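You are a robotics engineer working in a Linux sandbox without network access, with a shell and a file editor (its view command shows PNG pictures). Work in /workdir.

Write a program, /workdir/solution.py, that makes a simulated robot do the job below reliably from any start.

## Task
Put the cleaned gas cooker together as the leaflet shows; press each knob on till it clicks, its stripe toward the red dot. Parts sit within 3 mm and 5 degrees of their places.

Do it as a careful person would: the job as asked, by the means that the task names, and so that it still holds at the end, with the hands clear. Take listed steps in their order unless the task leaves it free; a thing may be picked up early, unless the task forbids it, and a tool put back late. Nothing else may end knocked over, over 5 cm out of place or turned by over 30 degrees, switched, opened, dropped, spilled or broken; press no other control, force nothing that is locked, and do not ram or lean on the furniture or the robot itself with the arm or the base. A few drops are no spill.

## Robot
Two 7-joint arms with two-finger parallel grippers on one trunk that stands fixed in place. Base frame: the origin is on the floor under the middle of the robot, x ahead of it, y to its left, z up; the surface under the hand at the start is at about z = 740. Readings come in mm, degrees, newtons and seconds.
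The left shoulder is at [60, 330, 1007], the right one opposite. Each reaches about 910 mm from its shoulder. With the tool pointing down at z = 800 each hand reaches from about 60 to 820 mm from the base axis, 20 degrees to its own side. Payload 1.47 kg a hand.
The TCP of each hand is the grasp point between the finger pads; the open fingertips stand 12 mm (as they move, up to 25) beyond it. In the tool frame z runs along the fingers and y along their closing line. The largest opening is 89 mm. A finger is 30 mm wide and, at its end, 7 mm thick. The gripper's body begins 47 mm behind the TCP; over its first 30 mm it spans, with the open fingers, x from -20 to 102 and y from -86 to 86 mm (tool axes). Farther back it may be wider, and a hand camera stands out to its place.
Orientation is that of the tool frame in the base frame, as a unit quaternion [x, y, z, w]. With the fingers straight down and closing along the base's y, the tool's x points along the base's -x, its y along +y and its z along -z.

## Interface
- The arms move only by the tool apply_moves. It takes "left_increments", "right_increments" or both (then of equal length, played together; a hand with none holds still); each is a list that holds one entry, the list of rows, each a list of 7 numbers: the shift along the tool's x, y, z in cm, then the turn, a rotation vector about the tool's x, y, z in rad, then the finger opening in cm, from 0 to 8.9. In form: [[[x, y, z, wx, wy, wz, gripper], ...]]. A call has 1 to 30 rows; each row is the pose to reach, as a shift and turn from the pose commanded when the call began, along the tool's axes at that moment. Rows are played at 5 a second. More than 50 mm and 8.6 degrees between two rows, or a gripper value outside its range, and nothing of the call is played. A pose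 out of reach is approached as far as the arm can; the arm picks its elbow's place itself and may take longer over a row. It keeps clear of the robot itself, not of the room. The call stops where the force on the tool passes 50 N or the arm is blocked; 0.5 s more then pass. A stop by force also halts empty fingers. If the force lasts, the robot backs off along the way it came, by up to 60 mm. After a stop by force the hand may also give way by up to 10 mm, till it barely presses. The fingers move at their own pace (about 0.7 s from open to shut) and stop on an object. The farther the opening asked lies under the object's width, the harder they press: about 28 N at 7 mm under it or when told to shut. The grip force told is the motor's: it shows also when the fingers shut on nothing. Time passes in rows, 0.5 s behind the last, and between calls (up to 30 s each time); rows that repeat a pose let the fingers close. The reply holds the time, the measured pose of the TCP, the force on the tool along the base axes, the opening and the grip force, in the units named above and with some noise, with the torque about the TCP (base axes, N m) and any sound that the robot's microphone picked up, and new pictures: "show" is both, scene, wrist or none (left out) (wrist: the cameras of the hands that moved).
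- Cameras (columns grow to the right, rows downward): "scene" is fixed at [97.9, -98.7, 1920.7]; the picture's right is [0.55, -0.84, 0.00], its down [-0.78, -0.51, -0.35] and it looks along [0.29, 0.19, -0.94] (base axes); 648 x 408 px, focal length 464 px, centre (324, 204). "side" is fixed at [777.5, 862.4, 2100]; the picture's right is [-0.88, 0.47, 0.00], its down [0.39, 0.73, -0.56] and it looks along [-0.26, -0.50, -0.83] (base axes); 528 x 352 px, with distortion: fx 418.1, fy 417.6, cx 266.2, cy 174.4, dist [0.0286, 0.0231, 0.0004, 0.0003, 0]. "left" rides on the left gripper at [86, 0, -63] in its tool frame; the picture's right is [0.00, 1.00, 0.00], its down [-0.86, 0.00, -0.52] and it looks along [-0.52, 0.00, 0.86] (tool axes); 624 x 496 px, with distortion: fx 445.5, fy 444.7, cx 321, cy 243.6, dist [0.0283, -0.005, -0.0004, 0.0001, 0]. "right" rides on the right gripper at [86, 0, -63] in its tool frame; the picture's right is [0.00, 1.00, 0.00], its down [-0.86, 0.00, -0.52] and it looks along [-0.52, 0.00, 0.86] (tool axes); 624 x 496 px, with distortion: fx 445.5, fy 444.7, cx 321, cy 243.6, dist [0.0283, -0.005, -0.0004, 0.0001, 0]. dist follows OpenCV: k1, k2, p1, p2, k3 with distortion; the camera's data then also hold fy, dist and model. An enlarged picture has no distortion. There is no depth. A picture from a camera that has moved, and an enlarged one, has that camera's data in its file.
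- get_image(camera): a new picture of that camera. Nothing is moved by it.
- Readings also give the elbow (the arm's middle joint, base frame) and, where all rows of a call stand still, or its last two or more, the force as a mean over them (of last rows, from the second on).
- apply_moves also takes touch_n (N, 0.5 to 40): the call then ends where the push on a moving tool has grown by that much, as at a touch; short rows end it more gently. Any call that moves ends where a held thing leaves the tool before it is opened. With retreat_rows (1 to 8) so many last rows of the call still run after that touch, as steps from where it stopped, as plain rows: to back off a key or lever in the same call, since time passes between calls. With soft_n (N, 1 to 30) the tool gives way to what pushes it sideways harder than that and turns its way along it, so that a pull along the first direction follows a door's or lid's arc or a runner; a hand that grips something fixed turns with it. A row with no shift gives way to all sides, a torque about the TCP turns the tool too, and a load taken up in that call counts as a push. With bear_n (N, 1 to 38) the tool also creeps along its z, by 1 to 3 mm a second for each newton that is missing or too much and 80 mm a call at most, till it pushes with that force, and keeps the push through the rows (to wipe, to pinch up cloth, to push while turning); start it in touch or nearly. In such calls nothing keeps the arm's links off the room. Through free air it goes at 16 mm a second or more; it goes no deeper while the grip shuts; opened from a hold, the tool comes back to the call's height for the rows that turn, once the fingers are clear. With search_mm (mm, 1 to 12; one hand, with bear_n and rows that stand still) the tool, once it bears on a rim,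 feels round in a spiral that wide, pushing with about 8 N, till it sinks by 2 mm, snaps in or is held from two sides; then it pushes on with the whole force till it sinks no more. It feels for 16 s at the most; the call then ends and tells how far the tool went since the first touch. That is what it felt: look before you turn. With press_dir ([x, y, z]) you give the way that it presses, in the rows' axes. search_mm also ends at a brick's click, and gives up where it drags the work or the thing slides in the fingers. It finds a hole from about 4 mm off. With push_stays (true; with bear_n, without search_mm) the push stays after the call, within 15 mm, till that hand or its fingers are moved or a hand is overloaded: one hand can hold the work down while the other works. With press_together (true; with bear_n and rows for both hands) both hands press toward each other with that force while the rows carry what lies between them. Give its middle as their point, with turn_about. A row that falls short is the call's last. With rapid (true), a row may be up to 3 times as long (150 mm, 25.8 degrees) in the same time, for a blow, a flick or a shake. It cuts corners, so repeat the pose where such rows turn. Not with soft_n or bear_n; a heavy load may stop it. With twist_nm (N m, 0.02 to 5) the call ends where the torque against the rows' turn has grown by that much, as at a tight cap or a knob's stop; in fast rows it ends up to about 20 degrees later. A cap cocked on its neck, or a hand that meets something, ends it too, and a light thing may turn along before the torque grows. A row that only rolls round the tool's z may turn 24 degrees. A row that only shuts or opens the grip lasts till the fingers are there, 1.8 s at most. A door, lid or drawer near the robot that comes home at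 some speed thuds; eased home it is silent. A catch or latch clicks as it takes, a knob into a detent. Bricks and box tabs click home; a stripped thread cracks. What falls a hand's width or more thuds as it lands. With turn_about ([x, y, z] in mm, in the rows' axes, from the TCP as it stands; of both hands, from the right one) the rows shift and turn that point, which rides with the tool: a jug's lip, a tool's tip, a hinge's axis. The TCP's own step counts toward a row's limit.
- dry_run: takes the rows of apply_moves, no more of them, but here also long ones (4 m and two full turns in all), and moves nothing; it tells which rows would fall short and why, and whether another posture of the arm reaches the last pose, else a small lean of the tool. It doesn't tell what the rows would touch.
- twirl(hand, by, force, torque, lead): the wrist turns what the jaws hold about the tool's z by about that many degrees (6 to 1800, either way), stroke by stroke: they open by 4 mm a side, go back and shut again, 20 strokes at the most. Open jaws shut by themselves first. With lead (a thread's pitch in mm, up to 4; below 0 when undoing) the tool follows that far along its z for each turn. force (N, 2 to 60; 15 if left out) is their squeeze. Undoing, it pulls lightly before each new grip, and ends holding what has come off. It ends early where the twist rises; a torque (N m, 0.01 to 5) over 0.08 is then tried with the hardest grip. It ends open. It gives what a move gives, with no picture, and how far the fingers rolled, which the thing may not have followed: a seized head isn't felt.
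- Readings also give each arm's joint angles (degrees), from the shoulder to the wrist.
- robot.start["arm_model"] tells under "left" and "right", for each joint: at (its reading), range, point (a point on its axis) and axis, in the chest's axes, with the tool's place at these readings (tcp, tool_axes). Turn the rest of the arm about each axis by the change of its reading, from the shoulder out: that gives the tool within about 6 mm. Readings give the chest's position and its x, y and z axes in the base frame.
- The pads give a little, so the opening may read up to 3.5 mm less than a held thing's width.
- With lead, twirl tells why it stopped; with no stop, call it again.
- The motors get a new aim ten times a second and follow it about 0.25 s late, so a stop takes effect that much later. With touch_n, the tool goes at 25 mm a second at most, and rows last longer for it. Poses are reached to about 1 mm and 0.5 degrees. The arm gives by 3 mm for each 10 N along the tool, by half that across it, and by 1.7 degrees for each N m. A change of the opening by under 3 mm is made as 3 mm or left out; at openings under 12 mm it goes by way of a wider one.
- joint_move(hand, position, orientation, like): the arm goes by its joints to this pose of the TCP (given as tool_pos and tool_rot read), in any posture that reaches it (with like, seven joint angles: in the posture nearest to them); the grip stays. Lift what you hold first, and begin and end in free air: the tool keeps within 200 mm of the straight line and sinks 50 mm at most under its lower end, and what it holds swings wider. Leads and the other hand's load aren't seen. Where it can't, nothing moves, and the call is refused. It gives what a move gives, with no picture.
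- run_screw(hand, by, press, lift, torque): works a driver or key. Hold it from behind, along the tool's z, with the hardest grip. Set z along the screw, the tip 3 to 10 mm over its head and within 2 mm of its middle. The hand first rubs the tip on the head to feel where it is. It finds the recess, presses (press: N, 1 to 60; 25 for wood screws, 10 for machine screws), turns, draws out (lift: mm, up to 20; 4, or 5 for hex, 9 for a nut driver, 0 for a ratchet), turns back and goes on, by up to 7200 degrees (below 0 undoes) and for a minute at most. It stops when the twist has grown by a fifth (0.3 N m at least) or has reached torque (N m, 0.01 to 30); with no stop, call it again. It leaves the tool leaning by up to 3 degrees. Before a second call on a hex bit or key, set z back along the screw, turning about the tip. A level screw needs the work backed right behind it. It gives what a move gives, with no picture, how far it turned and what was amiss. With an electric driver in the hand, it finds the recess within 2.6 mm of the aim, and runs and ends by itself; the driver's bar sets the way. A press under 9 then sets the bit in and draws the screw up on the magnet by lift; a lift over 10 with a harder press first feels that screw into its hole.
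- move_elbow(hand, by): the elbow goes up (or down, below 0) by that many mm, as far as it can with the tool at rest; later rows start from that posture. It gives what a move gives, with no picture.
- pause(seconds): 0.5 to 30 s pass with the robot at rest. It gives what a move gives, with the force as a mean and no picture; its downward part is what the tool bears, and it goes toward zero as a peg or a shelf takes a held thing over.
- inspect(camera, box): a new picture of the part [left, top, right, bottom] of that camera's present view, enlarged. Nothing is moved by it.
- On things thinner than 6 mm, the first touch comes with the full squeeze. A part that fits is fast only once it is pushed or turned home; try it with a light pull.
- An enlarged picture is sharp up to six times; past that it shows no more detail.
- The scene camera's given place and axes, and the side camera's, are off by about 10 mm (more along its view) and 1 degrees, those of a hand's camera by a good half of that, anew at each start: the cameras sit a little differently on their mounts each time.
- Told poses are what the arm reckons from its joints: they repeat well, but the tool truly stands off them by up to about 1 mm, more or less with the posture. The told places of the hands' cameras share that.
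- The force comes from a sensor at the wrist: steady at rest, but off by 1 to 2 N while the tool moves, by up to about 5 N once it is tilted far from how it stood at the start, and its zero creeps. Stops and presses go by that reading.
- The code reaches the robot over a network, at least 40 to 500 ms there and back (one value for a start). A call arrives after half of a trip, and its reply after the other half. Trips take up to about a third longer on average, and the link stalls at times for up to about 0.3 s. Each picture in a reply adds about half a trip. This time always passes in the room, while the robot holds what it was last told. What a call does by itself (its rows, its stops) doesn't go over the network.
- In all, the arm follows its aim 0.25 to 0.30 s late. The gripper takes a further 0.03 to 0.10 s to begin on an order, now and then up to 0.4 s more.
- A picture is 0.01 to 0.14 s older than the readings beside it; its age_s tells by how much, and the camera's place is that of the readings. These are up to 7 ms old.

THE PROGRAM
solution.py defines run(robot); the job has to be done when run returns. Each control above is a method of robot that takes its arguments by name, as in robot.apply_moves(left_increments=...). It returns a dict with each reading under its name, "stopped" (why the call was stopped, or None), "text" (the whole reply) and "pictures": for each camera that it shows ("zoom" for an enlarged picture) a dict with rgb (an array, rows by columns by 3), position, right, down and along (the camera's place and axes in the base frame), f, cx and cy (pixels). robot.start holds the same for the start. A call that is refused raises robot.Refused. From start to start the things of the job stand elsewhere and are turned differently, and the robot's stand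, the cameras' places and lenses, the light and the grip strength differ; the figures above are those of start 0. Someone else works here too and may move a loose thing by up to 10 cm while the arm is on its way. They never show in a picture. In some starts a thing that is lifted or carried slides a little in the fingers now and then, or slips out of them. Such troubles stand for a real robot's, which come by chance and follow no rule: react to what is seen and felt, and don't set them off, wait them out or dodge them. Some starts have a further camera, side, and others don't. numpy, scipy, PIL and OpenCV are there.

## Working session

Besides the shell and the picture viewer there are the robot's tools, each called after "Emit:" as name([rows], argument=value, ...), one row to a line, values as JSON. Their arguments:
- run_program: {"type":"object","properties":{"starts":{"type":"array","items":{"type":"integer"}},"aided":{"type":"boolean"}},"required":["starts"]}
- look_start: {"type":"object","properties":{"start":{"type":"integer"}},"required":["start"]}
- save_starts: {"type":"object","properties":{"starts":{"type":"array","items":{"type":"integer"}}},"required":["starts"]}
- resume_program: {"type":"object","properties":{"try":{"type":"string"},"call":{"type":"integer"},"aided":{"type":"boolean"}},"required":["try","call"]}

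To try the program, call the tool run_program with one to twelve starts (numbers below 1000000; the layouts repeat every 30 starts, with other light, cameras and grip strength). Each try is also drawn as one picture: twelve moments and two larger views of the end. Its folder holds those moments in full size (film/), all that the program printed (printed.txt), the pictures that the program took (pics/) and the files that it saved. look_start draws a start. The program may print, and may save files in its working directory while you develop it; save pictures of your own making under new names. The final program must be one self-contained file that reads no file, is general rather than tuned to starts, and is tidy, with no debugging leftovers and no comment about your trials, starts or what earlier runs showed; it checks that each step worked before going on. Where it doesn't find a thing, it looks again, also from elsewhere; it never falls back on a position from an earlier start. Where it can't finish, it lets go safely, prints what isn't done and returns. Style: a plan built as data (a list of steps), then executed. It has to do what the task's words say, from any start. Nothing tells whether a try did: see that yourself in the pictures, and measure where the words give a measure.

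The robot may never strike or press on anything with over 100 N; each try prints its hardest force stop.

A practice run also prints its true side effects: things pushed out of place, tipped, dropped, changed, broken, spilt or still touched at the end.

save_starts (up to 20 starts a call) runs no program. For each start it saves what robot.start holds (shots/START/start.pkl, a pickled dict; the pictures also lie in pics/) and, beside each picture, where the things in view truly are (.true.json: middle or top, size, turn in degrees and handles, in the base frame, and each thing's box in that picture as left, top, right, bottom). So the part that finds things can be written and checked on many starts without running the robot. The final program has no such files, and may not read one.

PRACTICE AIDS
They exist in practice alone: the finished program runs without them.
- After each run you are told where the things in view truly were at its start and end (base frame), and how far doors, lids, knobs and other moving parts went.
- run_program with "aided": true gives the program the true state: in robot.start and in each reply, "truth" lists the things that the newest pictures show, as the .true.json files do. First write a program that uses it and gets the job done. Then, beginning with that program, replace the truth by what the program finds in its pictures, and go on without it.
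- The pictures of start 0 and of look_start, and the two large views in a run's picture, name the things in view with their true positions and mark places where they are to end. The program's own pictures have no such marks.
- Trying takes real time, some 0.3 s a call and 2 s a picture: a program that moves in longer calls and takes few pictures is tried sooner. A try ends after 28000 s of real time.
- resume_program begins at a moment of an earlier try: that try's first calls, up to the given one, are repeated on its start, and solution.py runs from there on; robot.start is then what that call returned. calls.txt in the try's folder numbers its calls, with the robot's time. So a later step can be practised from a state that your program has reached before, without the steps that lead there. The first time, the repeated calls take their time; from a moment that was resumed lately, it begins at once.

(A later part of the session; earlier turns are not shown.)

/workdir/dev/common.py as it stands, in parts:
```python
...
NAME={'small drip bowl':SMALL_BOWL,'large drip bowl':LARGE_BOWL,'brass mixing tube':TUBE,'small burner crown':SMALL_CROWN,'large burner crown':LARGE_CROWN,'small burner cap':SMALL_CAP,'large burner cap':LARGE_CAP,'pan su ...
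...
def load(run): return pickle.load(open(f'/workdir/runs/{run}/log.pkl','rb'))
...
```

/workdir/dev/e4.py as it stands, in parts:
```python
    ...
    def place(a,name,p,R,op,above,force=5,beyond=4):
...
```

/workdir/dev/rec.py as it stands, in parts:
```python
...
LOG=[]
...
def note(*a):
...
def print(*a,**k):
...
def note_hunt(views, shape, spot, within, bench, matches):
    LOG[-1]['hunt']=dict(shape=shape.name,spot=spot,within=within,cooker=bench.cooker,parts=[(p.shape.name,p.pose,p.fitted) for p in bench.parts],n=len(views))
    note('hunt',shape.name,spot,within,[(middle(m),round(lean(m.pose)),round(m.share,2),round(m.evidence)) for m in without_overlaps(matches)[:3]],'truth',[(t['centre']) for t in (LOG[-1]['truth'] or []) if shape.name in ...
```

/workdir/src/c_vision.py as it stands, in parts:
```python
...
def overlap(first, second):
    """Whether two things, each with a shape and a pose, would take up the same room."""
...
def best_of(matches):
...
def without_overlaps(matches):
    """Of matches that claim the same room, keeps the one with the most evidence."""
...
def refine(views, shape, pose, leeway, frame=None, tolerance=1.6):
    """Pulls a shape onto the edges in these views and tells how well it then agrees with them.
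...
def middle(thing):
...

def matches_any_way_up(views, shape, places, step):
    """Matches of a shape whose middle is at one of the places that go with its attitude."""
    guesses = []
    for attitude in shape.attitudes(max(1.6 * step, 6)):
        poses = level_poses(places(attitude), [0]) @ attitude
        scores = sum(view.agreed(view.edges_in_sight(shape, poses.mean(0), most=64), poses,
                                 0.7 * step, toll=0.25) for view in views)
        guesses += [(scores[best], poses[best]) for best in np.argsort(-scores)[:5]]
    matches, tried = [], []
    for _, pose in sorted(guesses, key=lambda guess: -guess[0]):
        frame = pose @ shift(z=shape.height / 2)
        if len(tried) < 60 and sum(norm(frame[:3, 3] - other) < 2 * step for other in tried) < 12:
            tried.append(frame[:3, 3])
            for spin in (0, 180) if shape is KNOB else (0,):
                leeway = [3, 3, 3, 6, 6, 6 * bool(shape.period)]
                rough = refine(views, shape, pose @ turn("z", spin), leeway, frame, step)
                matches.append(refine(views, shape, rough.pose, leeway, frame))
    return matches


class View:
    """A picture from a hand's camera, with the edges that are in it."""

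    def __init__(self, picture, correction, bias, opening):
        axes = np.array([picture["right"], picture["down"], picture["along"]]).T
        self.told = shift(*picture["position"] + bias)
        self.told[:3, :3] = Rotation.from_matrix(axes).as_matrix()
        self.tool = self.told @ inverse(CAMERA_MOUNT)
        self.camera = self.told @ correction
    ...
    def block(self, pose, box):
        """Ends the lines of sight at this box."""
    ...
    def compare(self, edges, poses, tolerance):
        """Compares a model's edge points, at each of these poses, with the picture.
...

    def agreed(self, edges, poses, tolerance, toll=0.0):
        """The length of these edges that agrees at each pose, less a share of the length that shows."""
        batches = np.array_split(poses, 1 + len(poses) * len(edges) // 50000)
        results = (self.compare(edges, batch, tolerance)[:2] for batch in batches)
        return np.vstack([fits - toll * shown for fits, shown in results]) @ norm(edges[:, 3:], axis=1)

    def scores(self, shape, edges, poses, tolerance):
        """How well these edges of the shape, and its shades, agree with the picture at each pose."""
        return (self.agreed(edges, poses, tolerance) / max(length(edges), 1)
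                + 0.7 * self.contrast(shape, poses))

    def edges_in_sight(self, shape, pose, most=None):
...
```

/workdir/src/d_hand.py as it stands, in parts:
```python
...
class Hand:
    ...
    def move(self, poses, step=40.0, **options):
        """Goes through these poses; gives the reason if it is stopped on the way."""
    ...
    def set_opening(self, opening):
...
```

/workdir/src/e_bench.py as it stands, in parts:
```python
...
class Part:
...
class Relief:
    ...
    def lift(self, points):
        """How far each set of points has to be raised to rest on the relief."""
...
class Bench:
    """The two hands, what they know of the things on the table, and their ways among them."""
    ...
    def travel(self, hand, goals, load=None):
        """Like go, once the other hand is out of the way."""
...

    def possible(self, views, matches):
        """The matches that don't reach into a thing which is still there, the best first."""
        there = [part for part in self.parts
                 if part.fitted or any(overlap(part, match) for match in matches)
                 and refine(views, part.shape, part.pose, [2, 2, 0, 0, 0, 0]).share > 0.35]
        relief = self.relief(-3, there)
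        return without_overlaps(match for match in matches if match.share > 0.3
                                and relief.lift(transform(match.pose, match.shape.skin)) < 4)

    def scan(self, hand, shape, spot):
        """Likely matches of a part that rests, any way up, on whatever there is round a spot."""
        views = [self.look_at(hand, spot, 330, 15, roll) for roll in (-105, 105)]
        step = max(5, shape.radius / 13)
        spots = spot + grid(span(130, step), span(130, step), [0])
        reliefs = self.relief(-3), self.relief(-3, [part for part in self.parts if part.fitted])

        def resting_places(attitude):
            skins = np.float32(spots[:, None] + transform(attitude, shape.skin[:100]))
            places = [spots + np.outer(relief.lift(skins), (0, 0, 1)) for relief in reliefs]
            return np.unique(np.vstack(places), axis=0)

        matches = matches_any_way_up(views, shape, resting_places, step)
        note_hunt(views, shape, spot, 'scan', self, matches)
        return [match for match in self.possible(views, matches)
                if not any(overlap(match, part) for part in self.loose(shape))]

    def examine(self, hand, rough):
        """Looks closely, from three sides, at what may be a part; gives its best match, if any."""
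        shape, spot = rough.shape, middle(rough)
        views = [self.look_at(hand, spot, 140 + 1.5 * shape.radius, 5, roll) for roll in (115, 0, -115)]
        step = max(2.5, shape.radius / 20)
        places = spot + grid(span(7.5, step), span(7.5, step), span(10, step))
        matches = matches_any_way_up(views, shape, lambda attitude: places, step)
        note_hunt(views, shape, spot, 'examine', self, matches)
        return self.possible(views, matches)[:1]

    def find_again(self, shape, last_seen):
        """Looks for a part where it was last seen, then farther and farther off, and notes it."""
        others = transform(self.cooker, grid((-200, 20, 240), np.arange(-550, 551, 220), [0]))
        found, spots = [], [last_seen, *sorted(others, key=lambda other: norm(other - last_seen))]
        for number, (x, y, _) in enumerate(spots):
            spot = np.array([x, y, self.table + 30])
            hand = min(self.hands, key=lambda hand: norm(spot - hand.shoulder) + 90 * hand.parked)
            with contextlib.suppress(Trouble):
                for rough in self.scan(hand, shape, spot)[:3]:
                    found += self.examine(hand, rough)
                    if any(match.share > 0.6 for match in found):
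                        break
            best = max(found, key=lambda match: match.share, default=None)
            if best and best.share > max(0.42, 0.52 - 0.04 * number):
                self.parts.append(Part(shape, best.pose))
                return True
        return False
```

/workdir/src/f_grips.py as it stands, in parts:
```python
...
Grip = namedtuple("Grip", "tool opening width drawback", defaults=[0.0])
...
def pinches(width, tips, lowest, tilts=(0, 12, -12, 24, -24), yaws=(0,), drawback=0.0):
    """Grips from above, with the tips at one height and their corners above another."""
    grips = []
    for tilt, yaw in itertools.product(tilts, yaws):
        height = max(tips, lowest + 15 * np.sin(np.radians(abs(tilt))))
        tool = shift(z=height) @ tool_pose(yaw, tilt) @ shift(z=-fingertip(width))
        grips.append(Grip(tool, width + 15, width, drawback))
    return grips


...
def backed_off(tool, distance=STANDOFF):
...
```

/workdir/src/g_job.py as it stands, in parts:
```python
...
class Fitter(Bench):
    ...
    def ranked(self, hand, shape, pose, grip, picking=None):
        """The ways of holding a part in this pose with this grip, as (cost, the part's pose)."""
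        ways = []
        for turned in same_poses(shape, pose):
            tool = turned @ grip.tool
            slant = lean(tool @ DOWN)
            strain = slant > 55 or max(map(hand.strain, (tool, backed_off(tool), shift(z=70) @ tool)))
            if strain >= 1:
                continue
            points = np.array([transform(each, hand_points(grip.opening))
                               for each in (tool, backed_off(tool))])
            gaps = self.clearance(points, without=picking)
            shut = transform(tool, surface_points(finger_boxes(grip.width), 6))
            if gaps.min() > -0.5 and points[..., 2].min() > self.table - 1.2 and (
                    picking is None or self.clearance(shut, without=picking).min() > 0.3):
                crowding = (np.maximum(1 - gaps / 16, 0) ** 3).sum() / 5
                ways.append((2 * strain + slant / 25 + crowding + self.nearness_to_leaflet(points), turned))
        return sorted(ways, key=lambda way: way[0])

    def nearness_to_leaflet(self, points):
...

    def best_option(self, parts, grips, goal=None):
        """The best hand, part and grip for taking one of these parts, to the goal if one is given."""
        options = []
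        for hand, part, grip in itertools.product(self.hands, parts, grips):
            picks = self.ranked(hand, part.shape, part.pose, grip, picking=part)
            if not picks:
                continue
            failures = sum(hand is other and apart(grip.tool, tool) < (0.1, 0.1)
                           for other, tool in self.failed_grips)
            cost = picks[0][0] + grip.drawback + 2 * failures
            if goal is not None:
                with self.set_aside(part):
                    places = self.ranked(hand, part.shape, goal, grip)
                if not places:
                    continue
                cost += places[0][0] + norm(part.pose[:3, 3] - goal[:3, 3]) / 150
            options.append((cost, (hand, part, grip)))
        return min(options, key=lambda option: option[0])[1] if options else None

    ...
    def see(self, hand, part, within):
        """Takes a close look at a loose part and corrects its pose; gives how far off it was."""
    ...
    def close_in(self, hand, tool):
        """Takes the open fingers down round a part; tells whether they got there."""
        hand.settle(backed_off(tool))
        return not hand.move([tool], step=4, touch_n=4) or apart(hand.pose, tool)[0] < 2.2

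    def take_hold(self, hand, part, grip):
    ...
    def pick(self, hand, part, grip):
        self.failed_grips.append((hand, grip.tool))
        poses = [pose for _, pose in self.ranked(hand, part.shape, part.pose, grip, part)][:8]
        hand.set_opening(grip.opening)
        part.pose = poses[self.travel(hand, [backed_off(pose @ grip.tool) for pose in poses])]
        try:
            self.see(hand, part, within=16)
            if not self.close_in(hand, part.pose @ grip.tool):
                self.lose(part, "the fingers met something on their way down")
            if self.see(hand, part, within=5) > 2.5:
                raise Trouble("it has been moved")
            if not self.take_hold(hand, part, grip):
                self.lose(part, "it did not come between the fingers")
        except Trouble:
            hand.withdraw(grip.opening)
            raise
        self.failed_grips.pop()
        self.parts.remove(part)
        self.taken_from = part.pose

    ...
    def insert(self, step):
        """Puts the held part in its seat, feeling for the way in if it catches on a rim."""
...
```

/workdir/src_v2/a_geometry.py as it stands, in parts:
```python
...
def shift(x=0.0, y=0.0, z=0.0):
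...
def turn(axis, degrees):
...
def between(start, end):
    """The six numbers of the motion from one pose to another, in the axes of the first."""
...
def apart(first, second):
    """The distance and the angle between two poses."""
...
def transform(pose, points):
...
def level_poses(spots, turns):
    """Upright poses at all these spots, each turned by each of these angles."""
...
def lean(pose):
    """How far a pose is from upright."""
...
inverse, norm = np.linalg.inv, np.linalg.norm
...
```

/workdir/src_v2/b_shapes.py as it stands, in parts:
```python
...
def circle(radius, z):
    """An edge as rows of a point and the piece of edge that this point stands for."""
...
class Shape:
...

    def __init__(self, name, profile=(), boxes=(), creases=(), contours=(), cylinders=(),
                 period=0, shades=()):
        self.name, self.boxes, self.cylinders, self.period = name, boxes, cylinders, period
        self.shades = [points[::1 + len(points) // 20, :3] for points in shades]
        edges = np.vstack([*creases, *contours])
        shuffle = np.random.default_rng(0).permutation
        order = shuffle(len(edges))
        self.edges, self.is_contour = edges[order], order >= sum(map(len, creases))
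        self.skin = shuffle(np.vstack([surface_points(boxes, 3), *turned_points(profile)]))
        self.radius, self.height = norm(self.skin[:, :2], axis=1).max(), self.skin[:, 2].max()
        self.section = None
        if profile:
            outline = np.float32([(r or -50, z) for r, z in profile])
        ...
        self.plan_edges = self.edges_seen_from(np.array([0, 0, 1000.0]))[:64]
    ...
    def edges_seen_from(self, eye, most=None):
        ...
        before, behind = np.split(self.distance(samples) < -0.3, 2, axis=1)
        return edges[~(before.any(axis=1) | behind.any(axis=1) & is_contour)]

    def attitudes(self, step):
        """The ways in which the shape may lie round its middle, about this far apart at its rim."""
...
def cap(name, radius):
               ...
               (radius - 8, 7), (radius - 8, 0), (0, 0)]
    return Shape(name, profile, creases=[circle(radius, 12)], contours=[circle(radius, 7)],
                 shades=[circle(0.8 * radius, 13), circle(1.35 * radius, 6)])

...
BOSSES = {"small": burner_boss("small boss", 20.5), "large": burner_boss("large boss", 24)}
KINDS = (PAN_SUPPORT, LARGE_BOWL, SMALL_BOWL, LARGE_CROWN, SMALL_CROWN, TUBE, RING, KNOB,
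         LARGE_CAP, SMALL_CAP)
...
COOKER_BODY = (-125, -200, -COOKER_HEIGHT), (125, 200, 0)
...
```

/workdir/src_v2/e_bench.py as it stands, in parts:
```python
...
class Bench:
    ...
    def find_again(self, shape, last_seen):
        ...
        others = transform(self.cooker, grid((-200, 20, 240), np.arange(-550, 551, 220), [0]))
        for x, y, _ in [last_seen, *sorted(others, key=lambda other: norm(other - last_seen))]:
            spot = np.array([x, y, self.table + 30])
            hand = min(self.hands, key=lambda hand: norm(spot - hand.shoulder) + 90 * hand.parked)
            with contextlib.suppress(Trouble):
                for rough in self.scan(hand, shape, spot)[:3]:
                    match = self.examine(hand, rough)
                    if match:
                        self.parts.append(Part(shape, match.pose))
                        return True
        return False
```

View /workdir/v/a.png

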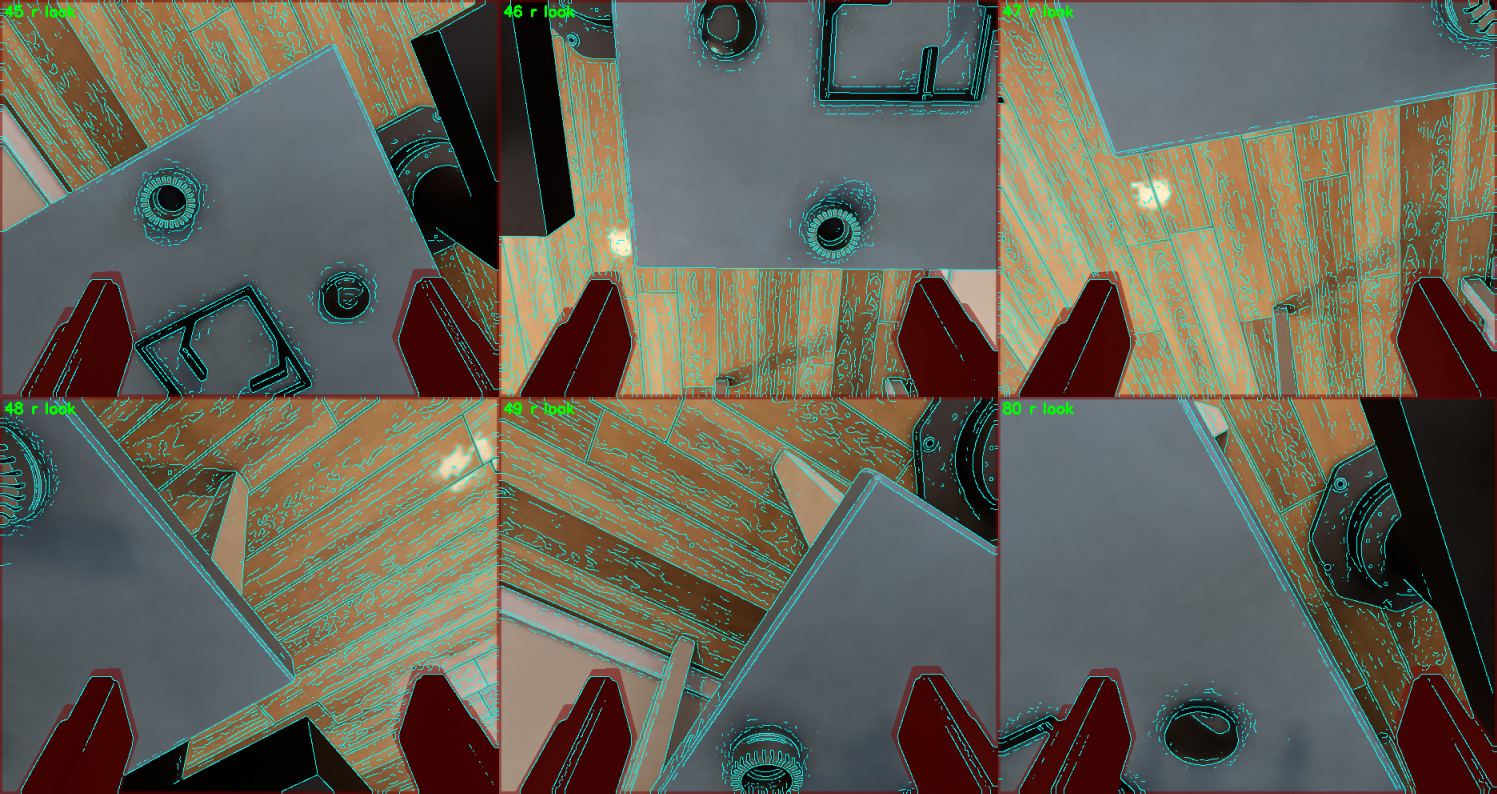

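```bash
cd /workdir && cat > dev/ed.py <<'EOF'
def edit(p,*pairs):
    p='/workdir/'+p;s=open(p).read()
    for a,b in pairs:
        if isinstance(a,tuple):
            i=s.index(a[0]);a=s[i:s.index(a[1],i+1)]
        assert s.count(a)==1,(p,a,s.count(a))
        s=s.replace(a,b)
    open(p,'w').write(s)
EOF
cd dev && python3 - <<'EOF'
from ed import edit
edit('src/c_vision.py',
(("def matches_any_way_up(","class View:"),
'''def firmness(views, match):
    """The share of a match's edges that agree, among those that run in its worst direction."""
    shares, weights = [], []
    for view in views:
        edges = view.edges_in_sight(match.shape, match.pose)
        agreement, shown, _, normals, _ = view.compare(edges, match.pose, 0.6)
        facing = (normals @ circle(1, 0)[:8, :2].T) ** 6 * norm(edges[:, 3:], axis=1)[:, None]
        shares.append(min(agreement @ facing / (shown @ facing + 1)))
        weights.append(shown.mean())
    return np.dot(shares, weights) / max(sum(weights), 0.6 * len(views))


def matches_any_way_up(views, shape, places, step):
    """Matches of a shape whose middle is at one of the places that go with its attitude."""
    guesses = []
    for attitude in shape.attitudes(max(1.6 * step, 6)):
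        poses = level_poses(places(attitude), [0]) @ attitude
        scores = sum(view.balanced_scores(shape, poses, 0.7 * step) for view in views)
        guesses += [(scores[best], poses[best]) for best in np.argsort(-scores)[:5]]
    matches, tried = [], []
    for _, pose in sorted(guesses, key=lambda guess: (lean(guess[1]) > 1, -guess[0])):
        frame = pose @ shift(z=shape.height / 2)
        if len(tried) < 60 and sum(norm(frame[:3, 3] - other) < 2 * step for other in tried) < 12:
            tried.append(frame[:3, 3])
            for spin in (0, shape.period / 2) if shape.period not in (0, 90) else (0,):
                leeway = [3, 3, 3, 6, 6, 6 * bool(shape.period)]
                rough = refine(views, shape, pose @ turn("z", spin), leeway, frame, step)
                match = refine(views, shape, rough.pose, leeway, frame)
                firm = firmness(views, match)
                matches.append(match._replace(evidence=firm))
    return matches


'''),
(("    def agreed(self","    def scores(self"),
'''    def agreements(self, edges, poses, tolerance):
        batches = np.array_split(poses, 1 + len(poses) * len(edges) // 50000)
        return np.vstack([self.compare(edges, batch, tolerance)[0] for batch in batches])

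    def agreed(self, edges, poses, tolerance):
        """The length of these edges that agrees with the picture, at each pose."""
        return self.agreements(edges, poses, tolerance) @ norm(edges[:, 3:], axis=1)

    def balanced_scores(self, shape, poses, tolerance):
        """The share of edges that agree at each of these parallel poses, all directions counting alike."""
        edges = self.edges_in_sight(shape, poses.mean(0), most=64)
        normals = self.compare(edges, poses.mean(0), tolerance)[3]
        weights = 1 / ((normals @ normals.T) ** 6).sum(1).clip(1)
        return self.agreements(edges, poses, tolerance) @ weights / max(weights.sum(), 1)

'''))
EOF
cat > t8.py <<'EOF'
# replays the hunts of runs: t8.py RUN[:i,j] ...
from common import *
import common
SH={s.name:s for s in (*KINDS,*BOSSES.values())}
def note_hunt(views, shape, spot, within, bench, matches): bench.raw=matches
for arg in sys.argv[1:]:
    run,_,only=arg.partition(':');L=load(run)
    for i,l in enumerate(L):
        h=l.get('hunt')
        if not h or only and i not in eval(only+','): continue
        t0=time.time();b=Bench.__new__(Bench);b.cooker=h['cooker'];b.parts=[Part(SH[n],p,fitted=f) for n,p,f in h['parts']];s=SH[h['shape']]
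        vs=[view(x) for x in L[i+1-h['n']:i+1]]
        for v in vs: v.block(b.cooker,COOKER_BODY)
        it=iter(vs);b.look_at=lambda *a:next(it,None)
        if len(vs)==2:
            _m=matches_any_way_up
        T=[np.array(t['centre']) for x in L[i+1-h['n']:i+1] for t in x['truth'] or [] if NAME.get(t['name']) is s]
        mm=matches_any_way_up;pp=Bench.possible
        matches_any_way_up=lambda views,*a:mm([v for v in views if v],*a)
        b.possible=lambda views,m:pp(b,[v for v in views if v],m)
        if h['within']=='scan': r=b.scan(None,s,h['spot'])
        else: r=b.examine(None,Part(s,shift(*h['spot'])@shift(z=-s.height/2)))
        matches_any_way_up=mm
        f=lambda m:f"{'T' if T and min(norm(middle(m)-t) for t in T)<6 else 'f'} l{lean(m.pose):.0f} s{m.share:.2f} e{m.evidence:.2f}"
        near=T and min(norm(t[:2]-h['spot'][:2]) for t in T)
        print(run[4:],i,h['within'][:2],h['n'],s.name.split()[-1],f"d{near or -1:.0f}",'|',' | '.join(map(f,r[:3])),f'{time.time()-t0:.0f}s',flush=True)
EOF
(python3 t8.py 016_start9 016_start11 016_start4 016_start6 016_start10 > /tmp/a.txt 2>&1 &  python3 t8.py 015_start1 015_start2 > /tmp/b.txt 2>&1; wait); cat /tmp/a.txt /tmp/b.txt
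```

```text
Traceback (most recent call last):
  File "/workdir/dev/t8.py", line 21, in <module>
    if h['within']=='scan': r=b.scan(None,s,h['spot'])
                              ~~~~~~^^^^^^^^^^^^^^^^^^
  File "/workdir/src/e_bench.py", line 299, in scan
    note_hunt(views, shape, spot, 'scan', self, matches)
    ^^^^^^^^^
NameError: name 'note_hunt' is not defined
Traceback (most recent call last):
  File "/workdir/dev/t8.py", line 21, in <module>
    if h['within']=='scan': r=b.scan(None,s,h['spot'])
                              ~~~~~~^^^^^^^^^^^^^^^^^^
  File "/workdir/src/e_bench.py", line 299, in scan
    note_hunt(views, shape, spot, 'scan', self, matches)
    ^^^^^^^^^
NameError: name 'note_hunt' is not defined
```

```bash
cd /workdir/dev && sed -i 's/^def note_hunt(views.*/common.note_hunt=lambda *a:None/; s/matches_any_way_up=lambda/common.matches_any_way_up=lambda/; s/        matches_any_way_up=mm/        common.matches_any_way_up=mm/' t8.py && export OMP_NUM_THREADS=1 OPENBLAS_NUM_THREADS=1 && (timeout 570 python3 t8.py 016_start9 016_start11 016_start4 016_start6 016_start10 > /tmp/a.txt 2>&1 &  timeout 570 python3 t8.py 015_start1 015_start2 > /tmp/b.txt 2>&1; wait); cat /tmp/a.txt /tmp/b.txt
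```

```text
start9 46 sc 2 crown d85 | T l1 s0.65 e0.61 | f l67 s0.56 e0.01 25s
start9 49 ex 3 crown d149 | f l73 s0.49 e0.16 10s
start9 52 ex 3 crown d94 | f l74 s0.33 e0.07 10s
start9 54 sc 2 crown d161 | f l83 s0.45 e0.07 | f l87 s0.43 e0.04 | f l83 s0.49 e0.00 21s
start9 57 ex 3 crown d160 | f l72 s0.34 e0.17 11s
start9 60 ex 3 crown d198 | f l99 s0.30 e-0.02 10s
start9 63 ex 3 crown d223 | f l110 s0.42 e-0.03 9s
start9 66 sc 2 crown d224 | f l80 s0.57 e0.17 | f l101 s0.54 e0.12 | f l115 s0.30 e0.06 22s
start9 69 ex 3 crown d365 | f l109 s0.42 e-0.03 9s
start9 72 ex 3 crown d238 | f l118 s0.39 e-0.05 10s
start9 75 ex 3 crown d355 | f l73 s0.51 e0.11 10s
start9 77 sc 2 crown d161 | f l88 s0.32 e0.08 | f l89 s0.59 e0.07 | f l99 s0.55 e0.01 21s
start9 80 ex 3 crown d221 |  9s
start9 83 ex 3 crown d160 |  9s
start9 86 ex 3 crown d199 | f l90 s0.30 e-0.02 9s
start11 32 sc 2 tube d68 | T l1 s0.70 e0.67 11s
start11 35 ex 3 tube d1 | T l0 s0.77 e0.72 5s
start11 43 sc 2 tube d64 | T l2 s0.65 e0.57 10s
start11 46 ex 3 tube d0 | T l0 s0.71 e0.69 4s
start11 54 sc 2 crown d72 | T l1 s0.68 e0.65 | f l83 s0.48 e0.02 | f l83 s0.51 e0.01 25s
start11 57 ex 3 crown d1 | T l0 s0.86 e0.85 10s
start11 61 sc 2 crown d57 | T l0 s0.62 e0.59 | f l74 s0.47 e0.12 25s
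start11 64 ex 3 crown d0 | T l0 s0.82 e0.82 10s
start11 98 sc 2 ring d2 | T l1 s0.55 e0.49 | f l72 s0.41 e-0.07 | f l88 s0.37 e-0.12 12s
start11 101 ex 3 ring d1 | T l0 s0.62 e0.53 4s
start4 24 sc 2 bowl d69 | T l0 s0.85 e0.81 16s
start4 27 ex 3 bowl d1 | T l0 s0.86 e0.83 7s
start4 30 sc 2 bowl d1 | T l0 s0.83 e0.78 19s
start4 33 ex 3 bowl d1 | T l0 s0.88 e0.84 7s
start6 25 sc 2 bowl d18 | T l20 s0.85 e0.82 16s
start6 28 ex 3 bowl d0 | T l20 s0.89 e0.87 7s
start6 44 sc 2 tube d89 | T l1 s0.68 e0.61 | f l84 s0.32 e-0.02 9s
start6 47 ex 3 tube d2 | T l0 s0.77 e0.71 4s
start10 36 sc 2 tube d67 | T l1 s0.70 e0.66 10s
start10 39 ex 3 tube d1 | T l1 s0.76 e0.73 4s
start1 25 sc 2 bowl d1 | T l0 s0.81 e0.77 24s
start1 27 ex 2 bowl d1 | T l0 s0.84 e0.80 5s
start1 35 sc 2 tube d39 | T l0 s0.66 e0.60 12s
start1 37 ex 2 tube d0 | T l1 s0.74 e0.72 3s
start1 62 sc 2 cap d38 | T l126 s0.42 e0.24 | f l93 s0.37 e0.02 | f l105 s0.33 e-0.06 15s
start1 64 ex 2 cap d0 | T l127 s0.66 e0.53 4s
start1 72 sc 2 cap d52 | T l180 s0.71 e0.59 | f l108 s0.32 e-0.00 | f l61 s0.38 e-0.10 17s
start1 74 ex 2 cap d1 | T l1 s0.75 e0.67 4s
start1 80 sc 2 cap d1 | f l172 s0.58 e0.53 | f l91 s0.30 e-0.01 | f l90 s0.33 e-0.02 20s
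start1 82 ex 2 cap d2 | T l2 s0.66 e0.57 4s
start1 90 sc 2 support d53 |  111s
start1 92 ex 2 support d1 |  62s
start1 104 sc 2 ring d42 | f l54 s0.35 e0.01 | f l94 s0.38 e-0.03 | f l107 s0.36 e-0.08 12s
start1 106 ex 2 ring d7 | f l74 s0.35 e-0.08 3s
start1 108 ex 2 ring d29 |  3s
start1 110 ex 2 ring d92 | f l88 s0.49 e-0.03 3s
start1 112 sc 2 ring d69 | f l106 s0.47 e-0.02 | f l87 s0.31 e-0.02 | f l71 s0.42 e-0.04 12s
start1 114 ex 2 ring d64 | f l90 s0.31 e-0.03 3s
start1 116 ex 2 ring d181 | f l97 s0.42 e-0.03 3s
start1 118 ex 2 ring d143 | f l98 s0.51 e0.00 3s
start1 121 sc 2 ring d142 | f l107 s0.39 e0.01 | f l94 s0.56 e-0.02 | f l70 s0.30 e-0.05 11s
start1 123 ex 2 ring d135 | f l94 s0.30 e0.02 3s
start1 125 ex 2 ring d20 | f l85 s0.37 e-0.04 3s
start1 127 ex 2 ring d127 | f l85 s0.30 e-0.08 3s
start1 129 sc 2 ring d69 | f l108 s0.32 e-0.02 | f l107 s0.40 e-0.02 | f l71 s0.41 e-0.04 12s
start1 131 ex 2 ring d76 |  3s
start1 133 ex 2 ring d180 | f l97 s0.43 e-0.06 3s
start1 135 ex 2 ring d23 | f l91 s0.35 e0.09 3s
start1 137 sc 2 ring d13 | f l105 s0.45 e-0.03 | f l90 s0.38 e-0.03 | f l114 s0.32 e-0.04 11s
start1 139 ex 2 ring d87 | f l94 s0.38 e-0.00 3s
start1 141 ex 2 ring d157 | f l80 s0.37 e-0.00 3s
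start1 144 sc 2 ring d158 | f l88 s0.34 e0.02 | f l72 s0.38 e-0.02 | f l71 s0.57 e-0.06 11s
start1 146 ex 2 ring d14 | f l91 s0.32 e-0.01 3s
start1 149 sc 2 ring d11 | f l92 s0.32 e-0.00 | f l62 s0.45 e-0.02 | f l89 s0.41 e-0.05 11s
start1 151 ex 2 ring d88 |  3s
start1 155 sc 2 knob d82 | T l137 s0.57 e0.37 | f l156 s0.31 e0.16 73s
start1 157 ex 2 knob d4 | T l128 s0.63 e0.53 22s
start2 24 sc 2 bowl d97 | T l0 s0.90 e0.89 18s
start2 26 ex 2 bowl d0 | T l0 s0.93 e0.90 5s
start2 30 sc 2 bowl d1 | T l0 s0.80 e0.75 17s
start2 32 ex 2 bowl d1 | T l0 s0.82 e0.80 6s
start2 40 sc 2 tube d102 |  12s
start2 42 ex 2 tube d0 | T l1 s0.69 e0.72 3s
```

```bash
cd /workdir/dev && python3 - <<'EOF'
from ed import edit
edit('src/c_vision.py',
(("def matches_any_way_up(","class View:"),
'''def matches_in_attitudes(views, shape, attitudes, places, step):
    """Matches of a shape whose middle is at one of the places that go with its attitude.

    Their evidence is their firmness, to which the straight lines of a background add little.
    """
    guesses, matches, tried = [], [], []
    for attitude in attitudes:
        poses = level_poses(places(attitude), [0]) @ attitude
        scores = sum(view.balanced_scores(shape, poses, 0.7 * step) for view in views)
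        guesses += [(scores[best], poses[best]) for best in np.argsort(-scores)[:12]]
    for _, pose in sorted(guesses, key=lambda guess: -guess[0]):
        frame = pose @ shift(z=shape.height / 2)
        if len(tried) < 60 and sum(norm(frame[:3, 3] - other) < 2 * step for other in tried) < 12:
            tried.append(frame[:3, 3])
            for spin in (0,) if shape.period in (0, 90) else (0, shape.period / 2):
                leeway = [3, 3, 3, 6, 6, 6 * bool(shape.period)]
                rough = refine(views, shape, pose @ turn("z", spin), leeway, frame, step)
                match = refine(views, shape, rough.pose, leeway, frame)
                matches.append(match._replace(evidence=firmness(views, match)))
    return matches


'''))
edit('src/b_shapes.py',
('''creases=[circle(radius, 12)], contours=[circle(radius, 7)],''','''creases=[circle(radius, 12)],
                 contours=[circle(radius, 7)], undersides=[circle(radius, 7), circle(radius - 8, 0)],'''),
('''cylinders=(),
                 period=0, shades=()):''','''cylinders=(),
                 undersides=(), period=0, shades=()):'''),
('''        self.shades = [''','''        self.undersides = np.vstack([np.zeros((0, 6)), *undersides])
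        self.shades = ['''),
('''        return edges[~(before.any(axis=1) | behind.any(axis=1) & is_contour)]
''','''        edges = edges[~(before.any(axis=1) | behind.any(axis=1) & is_contour)]
        return np.vstack([edges, self.undersides]) if eye[2] < -0.3 * norm(eye) else edges
'''))
edit('src/e_bench.py',
(("    def possible(self","    def scan(self"),
'''    def possible(self, views, matches):
        """The matches that rest on something and reach into nothing that is still there, best first."""
        there = [part for part in self.parts
                 if part.fitted or any(overlap(part, match) for match in matches)
                 and firmness(views, refine(views, part.shape, part.pose, [2, 2, 0, 0, 0, 0])) > 0.25]
        relief, weighed = self.relief(-3, there), []
        for match in matches:
            sunk = relief.lift(transform(match.pose, match.shape.skin))
            doubt = np.interp(sunk, [-6, -1.5, 1, 6, 9], [0.12, 0, 0, 0.3, 1])
            if match.evidence - doubt > 0.15 and not any(
                    part.shape is match.shape and apart(part.pose, match.pose)[0] < 8 for part in there):
                weighed.append(match._replace(evidence=match.evidence - doubt))
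        return without_overlaps(weighed)

    def hunt(self, views, shape, places, step):
        """Matches of a part that stands upright or, if none of these is good, lies any way up."""
        attitudes, matches = list(shape.attitudes(max(1.6 * step, 6))), []
        for tipped in (False, True):
            group = [attitude for attitude in attitudes if (lean(attitude) > 1) == tipped]
            matches += matches_in_attitudes(views, shape, group, places, step)
            likely = self.possible(views, matches)
            if likely and likely[0].evidence > 0.48:
                break
        note_hunt(views, shape, self, likely)
        return likely

'''),
(("        matches = matches_any_way_up(views, shape, resting_places, step)","    def examine("),"        return self.hunt(views, shape, resting_places, step)\n\n"),
(("        matches = matches_any_way_up(views, shape, lambda","    def find_again("),"        return self.hunt(views, shape, lambda attitude: places, step)[:1]\n\n"),
(("        found, spots = [], [last_seen","        return False"),
'''        for x, y, _ in [last_seen, *sorted(others, key=lambda other: norm(other - last_seen))]:
            spot = np.array([x, y, self.table + 30])
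            hand = min(self.hands, key=lambda hand: norm(spot - hand.shoulder) + 90 * hand.parked)
            with contextlib.suppress(Trouble):
                for rough in self.scan(hand, shape, spot)[:3]:
                    match = self.examine(hand, rough)
                    if match and match.evidence > 0.3:
                        self.parts.append(Part(shape, match.pose))
                        return True
'''),
("        return self.hunt(views, shape, lambda attitude: places, step)[:1]","        return best_of(self.hunt(views, shape, lambda attitude: places, step))"),
)
edit('dev/rec.py',
(("def note_hunt(views","    LOG[-1]['hunt']"),"def note_hunt(views, shape, bench, matches):\n    import sys\n    f=sys._getframe(2);spot,within=f.f_locals['spot'],f.f_code.co_name\n"),
("[(middle(m),round(lean(m.pose)),round(m.share,2),round(m.evidence)) for m in without_overlaps(matches)[:3]]","[f'{middle(m).round()} l{lean(m.pose):.0f} e{m.evidence:.2f}' for m in matches[:3]]"),
)
edit('dev/t8.py',
(("        mm=matches_any_way_up","        if h['within']"),"        b.hunt=lambda views,*a:Bench.hunt(b,[v for v in views if v],*a)\n"),
("        if len(vs)==2:\n            _m=matches_any_way_up\n",""),
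("        common.matches_any_way_up=mm\n","        r=r if isinstance(r,list) else [r] if r else []\n"))
EOF
export OMP_NUM_THREADS=1 OPENBLAS_NUM_THREADS=1 && (timeout 570 python3 t8.py 016_start9:46,54,66 016_start11 016_start6 016_start5 016_start8 015_start2 > /tmp/a.txt 2>&1 &  timeout 570 python3 t8.py 015_start1:25,27,35,37,62,64,72,74,80,82,90,92,104,137,149,155,157 > /tmp/b.txt 2>&1; wait); cat /tmp/a.txt /tmp/b.txt
```

```text
start9 46 sc 2 crown d85 | T l1 s0.65 e0.61 1s
start9 54 sc 2 crown d161 |  17s
start9 66 sc 2 crown d224 | f l80 s0.57 e0.16 17s
start11 32 sc 2 tube d68 | T l1 s0.70 e0.67 0s
start11 35 ex 3 tube d1 | T l0 s0.77 e0.72 1s
start11 43 sc 2 tube d64 | T l2 s0.65 e0.57 0s
start11 46 ex 3 tube d0 | T l0 s0.74 e0.69 0s
start11 54 sc 2 crown d72 | T l1 s0.68 e0.65 1s
start11 57 ex 3 crown d1 | T l0 s0.87 e0.84 1s
start11 61 sc 2 crown d57 | T l0 s0.62 e0.59 1s
start11 64 ex 3 crown d0 | T l0 s0.83 e0.82 1s
start11 98 sc 2 ring d2 | T l1 s0.55 e0.49 1s
start11 101 ex 3 ring d1 | T l0 s0.62 e0.53 1s
start6 25 sc 2 bowl d18 | T l20 s0.85 e0.82 17s
start6 28 ex 3 bowl d0 | T l20 s0.89 e0.87 7s
start6 44 sc 2 tube d89 | T l1 s0.69 e0.51 0s
start6 47 ex 3 tube d2 | T l0 s0.77 e0.71 1s
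start5 57 sc 2 support d54 | T l0 s0.68 e0.58 9s
start5 60 ex 3 support d1 | T l0 s0.59 e0.48 11s
start8 58 sc 2 support d30 | T l0 s0.67 e0.58 9s
start8 61 ex 3 support d0 | T l0 s0.63 e0.53 11s
start8 84 sc 2 knob d0 | T l1 s0.67 e0.55 2s
start8 87 ex 3 knob d1 | T l1 s0.70 e0.63 4s
start2 24 sc 2 bowl d97 | T l0 s0.90 e0.89 1s
start2 26 ex 2 bowl d0 | T l0 s0.93 e0.90 0s
start2 30 sc 2 bowl d1 | T l0 s0.80 e0.75 1s
start2 32 ex 2 bowl d1 | T l0 s0.83 e0.80 1s
start2 40 sc 2 tube d102 | T l2 s0.60 e0.52 1s
start2 42 ex 2 tube d0 | T l0 s0.76 e0.70 1s
start2 44 sc 2 tube d5 |  10s
start2 46 ex 2 tube d4 |  3s
start2 48 ex 2 tube d156 |  3s
start2 50 sc 2 tube d8 | f l165 s0.25 e0.16 10s
start2 52 ex 2 tube d150 |  4s
start2 54 sc 2 tube d213 |  10s
start2 56 ex 2 tube d328 |  3s
start2 80 sc 2 ring d15 | T l2 s0.60 e0.54 | f l7 s0.35 e0.25 0s
start2 82 ex 2 ring d0 | T l0 s0.72 e0.64 0s
start2 90 sc 2 ring d13 | T l5 s0.62 e0.50 0s
start2 92 ex 2 ring d1 | T l0 s0.77 e0.72 0s
start2 104 sc 2 knob d158 | f l155 s0.41 e0.30 | f l139 s0.37 e0.28 | f l6 s0.23 e0.17 66s
start2 106 ex 2 knob d13 | T l126 s0.69 e0.61 24s
start2 123 sc 2 knob d1 | T l1 s0.73 e0.67 | f l9 s0.24 e0.16 3s
start2 125 ex 2 knob d1 | T l1 s0.78 e0.73 2s
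start1 25 sc 2 bowl d1 | T l0 s0.81 e0.77 1s
start1 27 ex 2 bowl d1 | T l0 s0.84 e0.79 0s
start1 35 sc 2 tube d39 | T l0 s0.66 e0.60 0s
start1 37 ex 2 tube d0 | T l0 s0.76 e0.71 0s
start1 62 sc 2 cap d38 |  19s
start1 64 ex 2 cap d0 | T l53 s0.64 e0.51 5s
start1 72 sc 2 cap d52 | T l2 s0.68 e0.53 0s
start1 74 ex 2 cap d1 | T l1 s0.75 e0.67 0s
start1 80 sc 2 cap d1 | T l8 s0.53 e0.47 26s
start1 82 ex 2 cap d2 | T l2 s0.67 e0.53 0s
start1 90 sc 2 support d53 | T l21 s0.55 e0.49 105s
start1 92 ex 2 support d1 | T l21 s0.55 e0.46 71s
start1 104 sc 2 ring d42 |  12s
start1 137 sc 2 ring d13 |  14s
start1 149 sc 2 ring d11 |  15s
start1 155 sc 2 knob d82 | f l141 s0.44 e0.35 | f l147 s0.31 e0.27 84s
start1 157 ex 2 knob d4 | T l127 s0.65 e0.56 22s
```

```bash
cd /workdir && python3 - <<'EOF'
import sys;sys.path.insert(0,'dev')
from ed import edit
edit('src/e_bench.py',
('''            if match.evidence - doubt > 0.15 and not any(''','''            if match.evidence > 0.15 and doubt < 1 and not any('''))
EOF
grep -n -E '^\[(27|28|33|34|35)\]' runs/016_start4/notes.txt | cut -c1-170;  grep -n -E '^\[(81|82|87|88|89)\]' runs/016_start8/notes.txt | cut -c1-170; grep -n -i -B2 -A1 "touch" runs/016_start8/calls.txt | head -20; head -3 runs/016_start8/calls.txt; ls runs/016_start8
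```

```text
6:[27] hunt small drip bowl [506.6 437.  747.5] examine [(array([507.4, 436.9, 747.9]), 0, np.float64(0.86), 1840)] truth [[506.0, 438.0, 747.0]]
7:[27] direct small drip bowl right [507.4 436.9 740.4] 37.00000000000003
8:[28] see small drip bowl share 0.72 seen 0.89 [ 0.9  1.1  0.   0.   0.  -0. ]
9:[28] !! small drip bowl: the fingers met something on their way down
11:[33] hunt small drip bowl [506.7 436.9 747.6] examine [(array([507. , 436.8, 747.4]), 0, np.float64(0.88), 1885)] truth [[506.0, 438.0, 747.0]]
12:[33] direct small drip bowl left [507.  436.8 739.9] 37.00000000000003
13:[34] see small drip bowl share 0.84 seen 0.89 [-0.2 -0.1  0.  -0.  -0.  -0. ]
14:[35] see small drip bowl share 0.83 seen 0.85 [ 0.2  0.  -0.  -0.  -0.  -0. ]
15:[35] gripped 5.1 [-0.9  0.2 -0.7  0.1  0.  -0.4]
126:[81] seat0 knob share 0.66 seen 0.99 [ 1.   0.   0.   0.   0.  -0.1]
127:[81] seat1 knob share 0.67 seen 0.97 [ 0.3  0.  -0.6 -0.3  0.6 -1.2]
128:[81] direct knob right [445.7   7.7 740.4] 0.0
129:[82] see knob share 0.70 seen 0.99 [-0.6  0.   0.   0.   0.   0.7]
130:[82] !! knob: the fingers met something on their way down
132:[87] hunt knob [445.7   7.4 753.6] examine [(array([445.7,   7.4, 753.5]), 1, np.float64(0.71), 274)] truth [[511.0, 200.0, 824.0], [446.0, 7.0, 753.0]]
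133:[87] direct knob left [445.8   7.5 740.2] 0.0
134:[88] see knob share 0.72 seen 1.00 [-0.2 -0.3  0.  -0.   0.  -0.4]
135:[89] see knob share 0.70 seen 0.71 [-0.  -0.2 -0.   0.  -0.   0.3]
136:[89] gripped 12.1 [ 0.4 -0.6 -0.7 -0.4  0.1  0.5]
1 0.1 s dry_run
2 6.8 s apply_moves
3 8.9 s apply_moves
calls.txt
film
film.png
log.pkl
notes.txt
pics
printed.txt
solution.py
```

```bash
cd /workdir/dev && python3 show.py 016_start8 n 82 88 89 && cp ../v/a.png ../v/b.png && python3 show.py 016_start4 n 28 34 35 && python3 -c "
import cv2,numpy as np
cv2.imwrite('/workdir/v/a.png',np.vstack([cv2.imread('/workdir/v/b.png'),cv2.imread('/workdir/v/a.png')]))"
```

```text
(no output)
```

View /workdir/v/a.png

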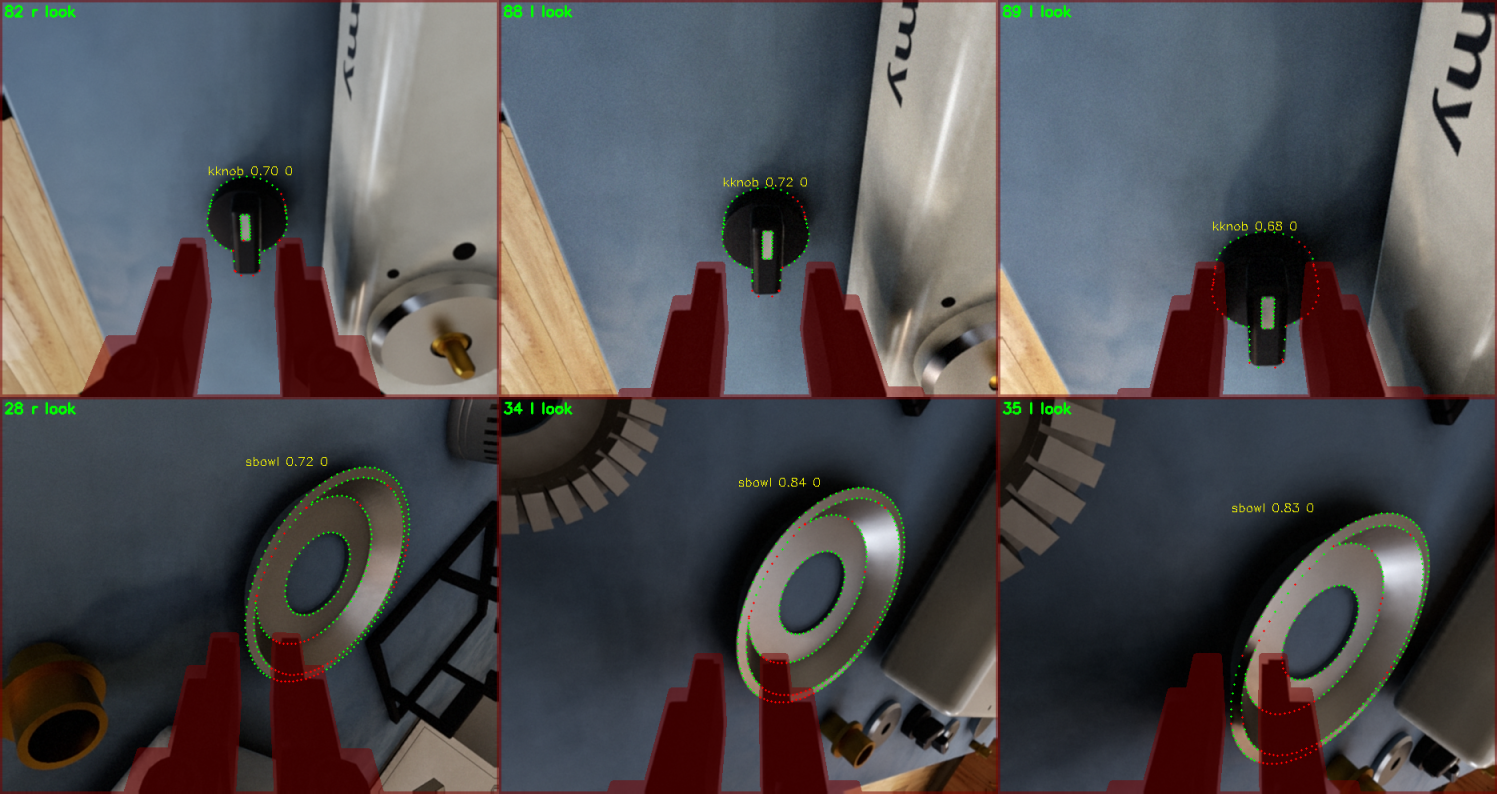

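```bash
cd /workdir && python3 - <<'EOF'
import sys;sys.path.insert(0,'dev')
from ed import edit
edit('src/f_grips.py',("Grip(tool, width + 15, width, drawback)","Grip(tool, 1.1 * width + 9, width, drawback)"))
edit('src/g_job.py',
(("            failures = sum(hand is other","            if goal is not None:"),"            cost = picks[0][0] + grip.drawback\n"),
('''                ways.append((2 * strain + slant / 25 + crowding + self.nearness_to_leaflet(points), turned))
''','''                cost = 2 * strain + slant / 25 + crowding + self.nearness_to_leaflet(points)
                ways.append((cost + self.misgiving(hand, tool), turned))
'''),
('''    def best_option(''','''    def misgiving(self, hand, tool):
        """The cost of a grip that is like those which have failed at the same place."""
        likeness = [(other is hand, *apart(tool, failed)) for other, failed in self.failed_grips]
        return sum(same_hand + 3 * (angle < 20) for same_hand, distance, angle in likeness if distance < 40)

    def best_option('''),
(("        self.failed_grips.append((hand, grip.tool))","            self.see(hand, part, within=16)"),
'''        poses = [pose for _, pose in self.ranked(hand, part.shape, part.pose, grip, part)][:8]
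        self.failed_grips.append((hand, poses[0] @ grip.tool))
        hand.set_opening(grip.opening)
        part.pose = poses[self.travel(hand, [backed_off(pose @ grip.tool) for pose in poses])]
        self.failed_grips[-1] = hand, part.pose @ grip.tool
        try:
'''),
('''        return not hand.move([tool], step=4, touch_n=4) or apart(hand.pose, tool)[0] < 2.2
''','''        stopped = hand.move([tool], step=4, touch_n=4)
        if stopped: note('!! touch', between(tool, hand.pose), hand.last[hand.side + '_wrist_force'], hand.last[hand.side + '_wrist_torque'], stopped[:80])
        return not stopped or apart(hand.pose, tool)[0] < 2.2
'''))
edit('dev/inject.py',("p=0.45","p=0.6"))
EOF
./build.sh dev/short.py dev/inject.py dev/rec.py
```

```text
(no output)
```

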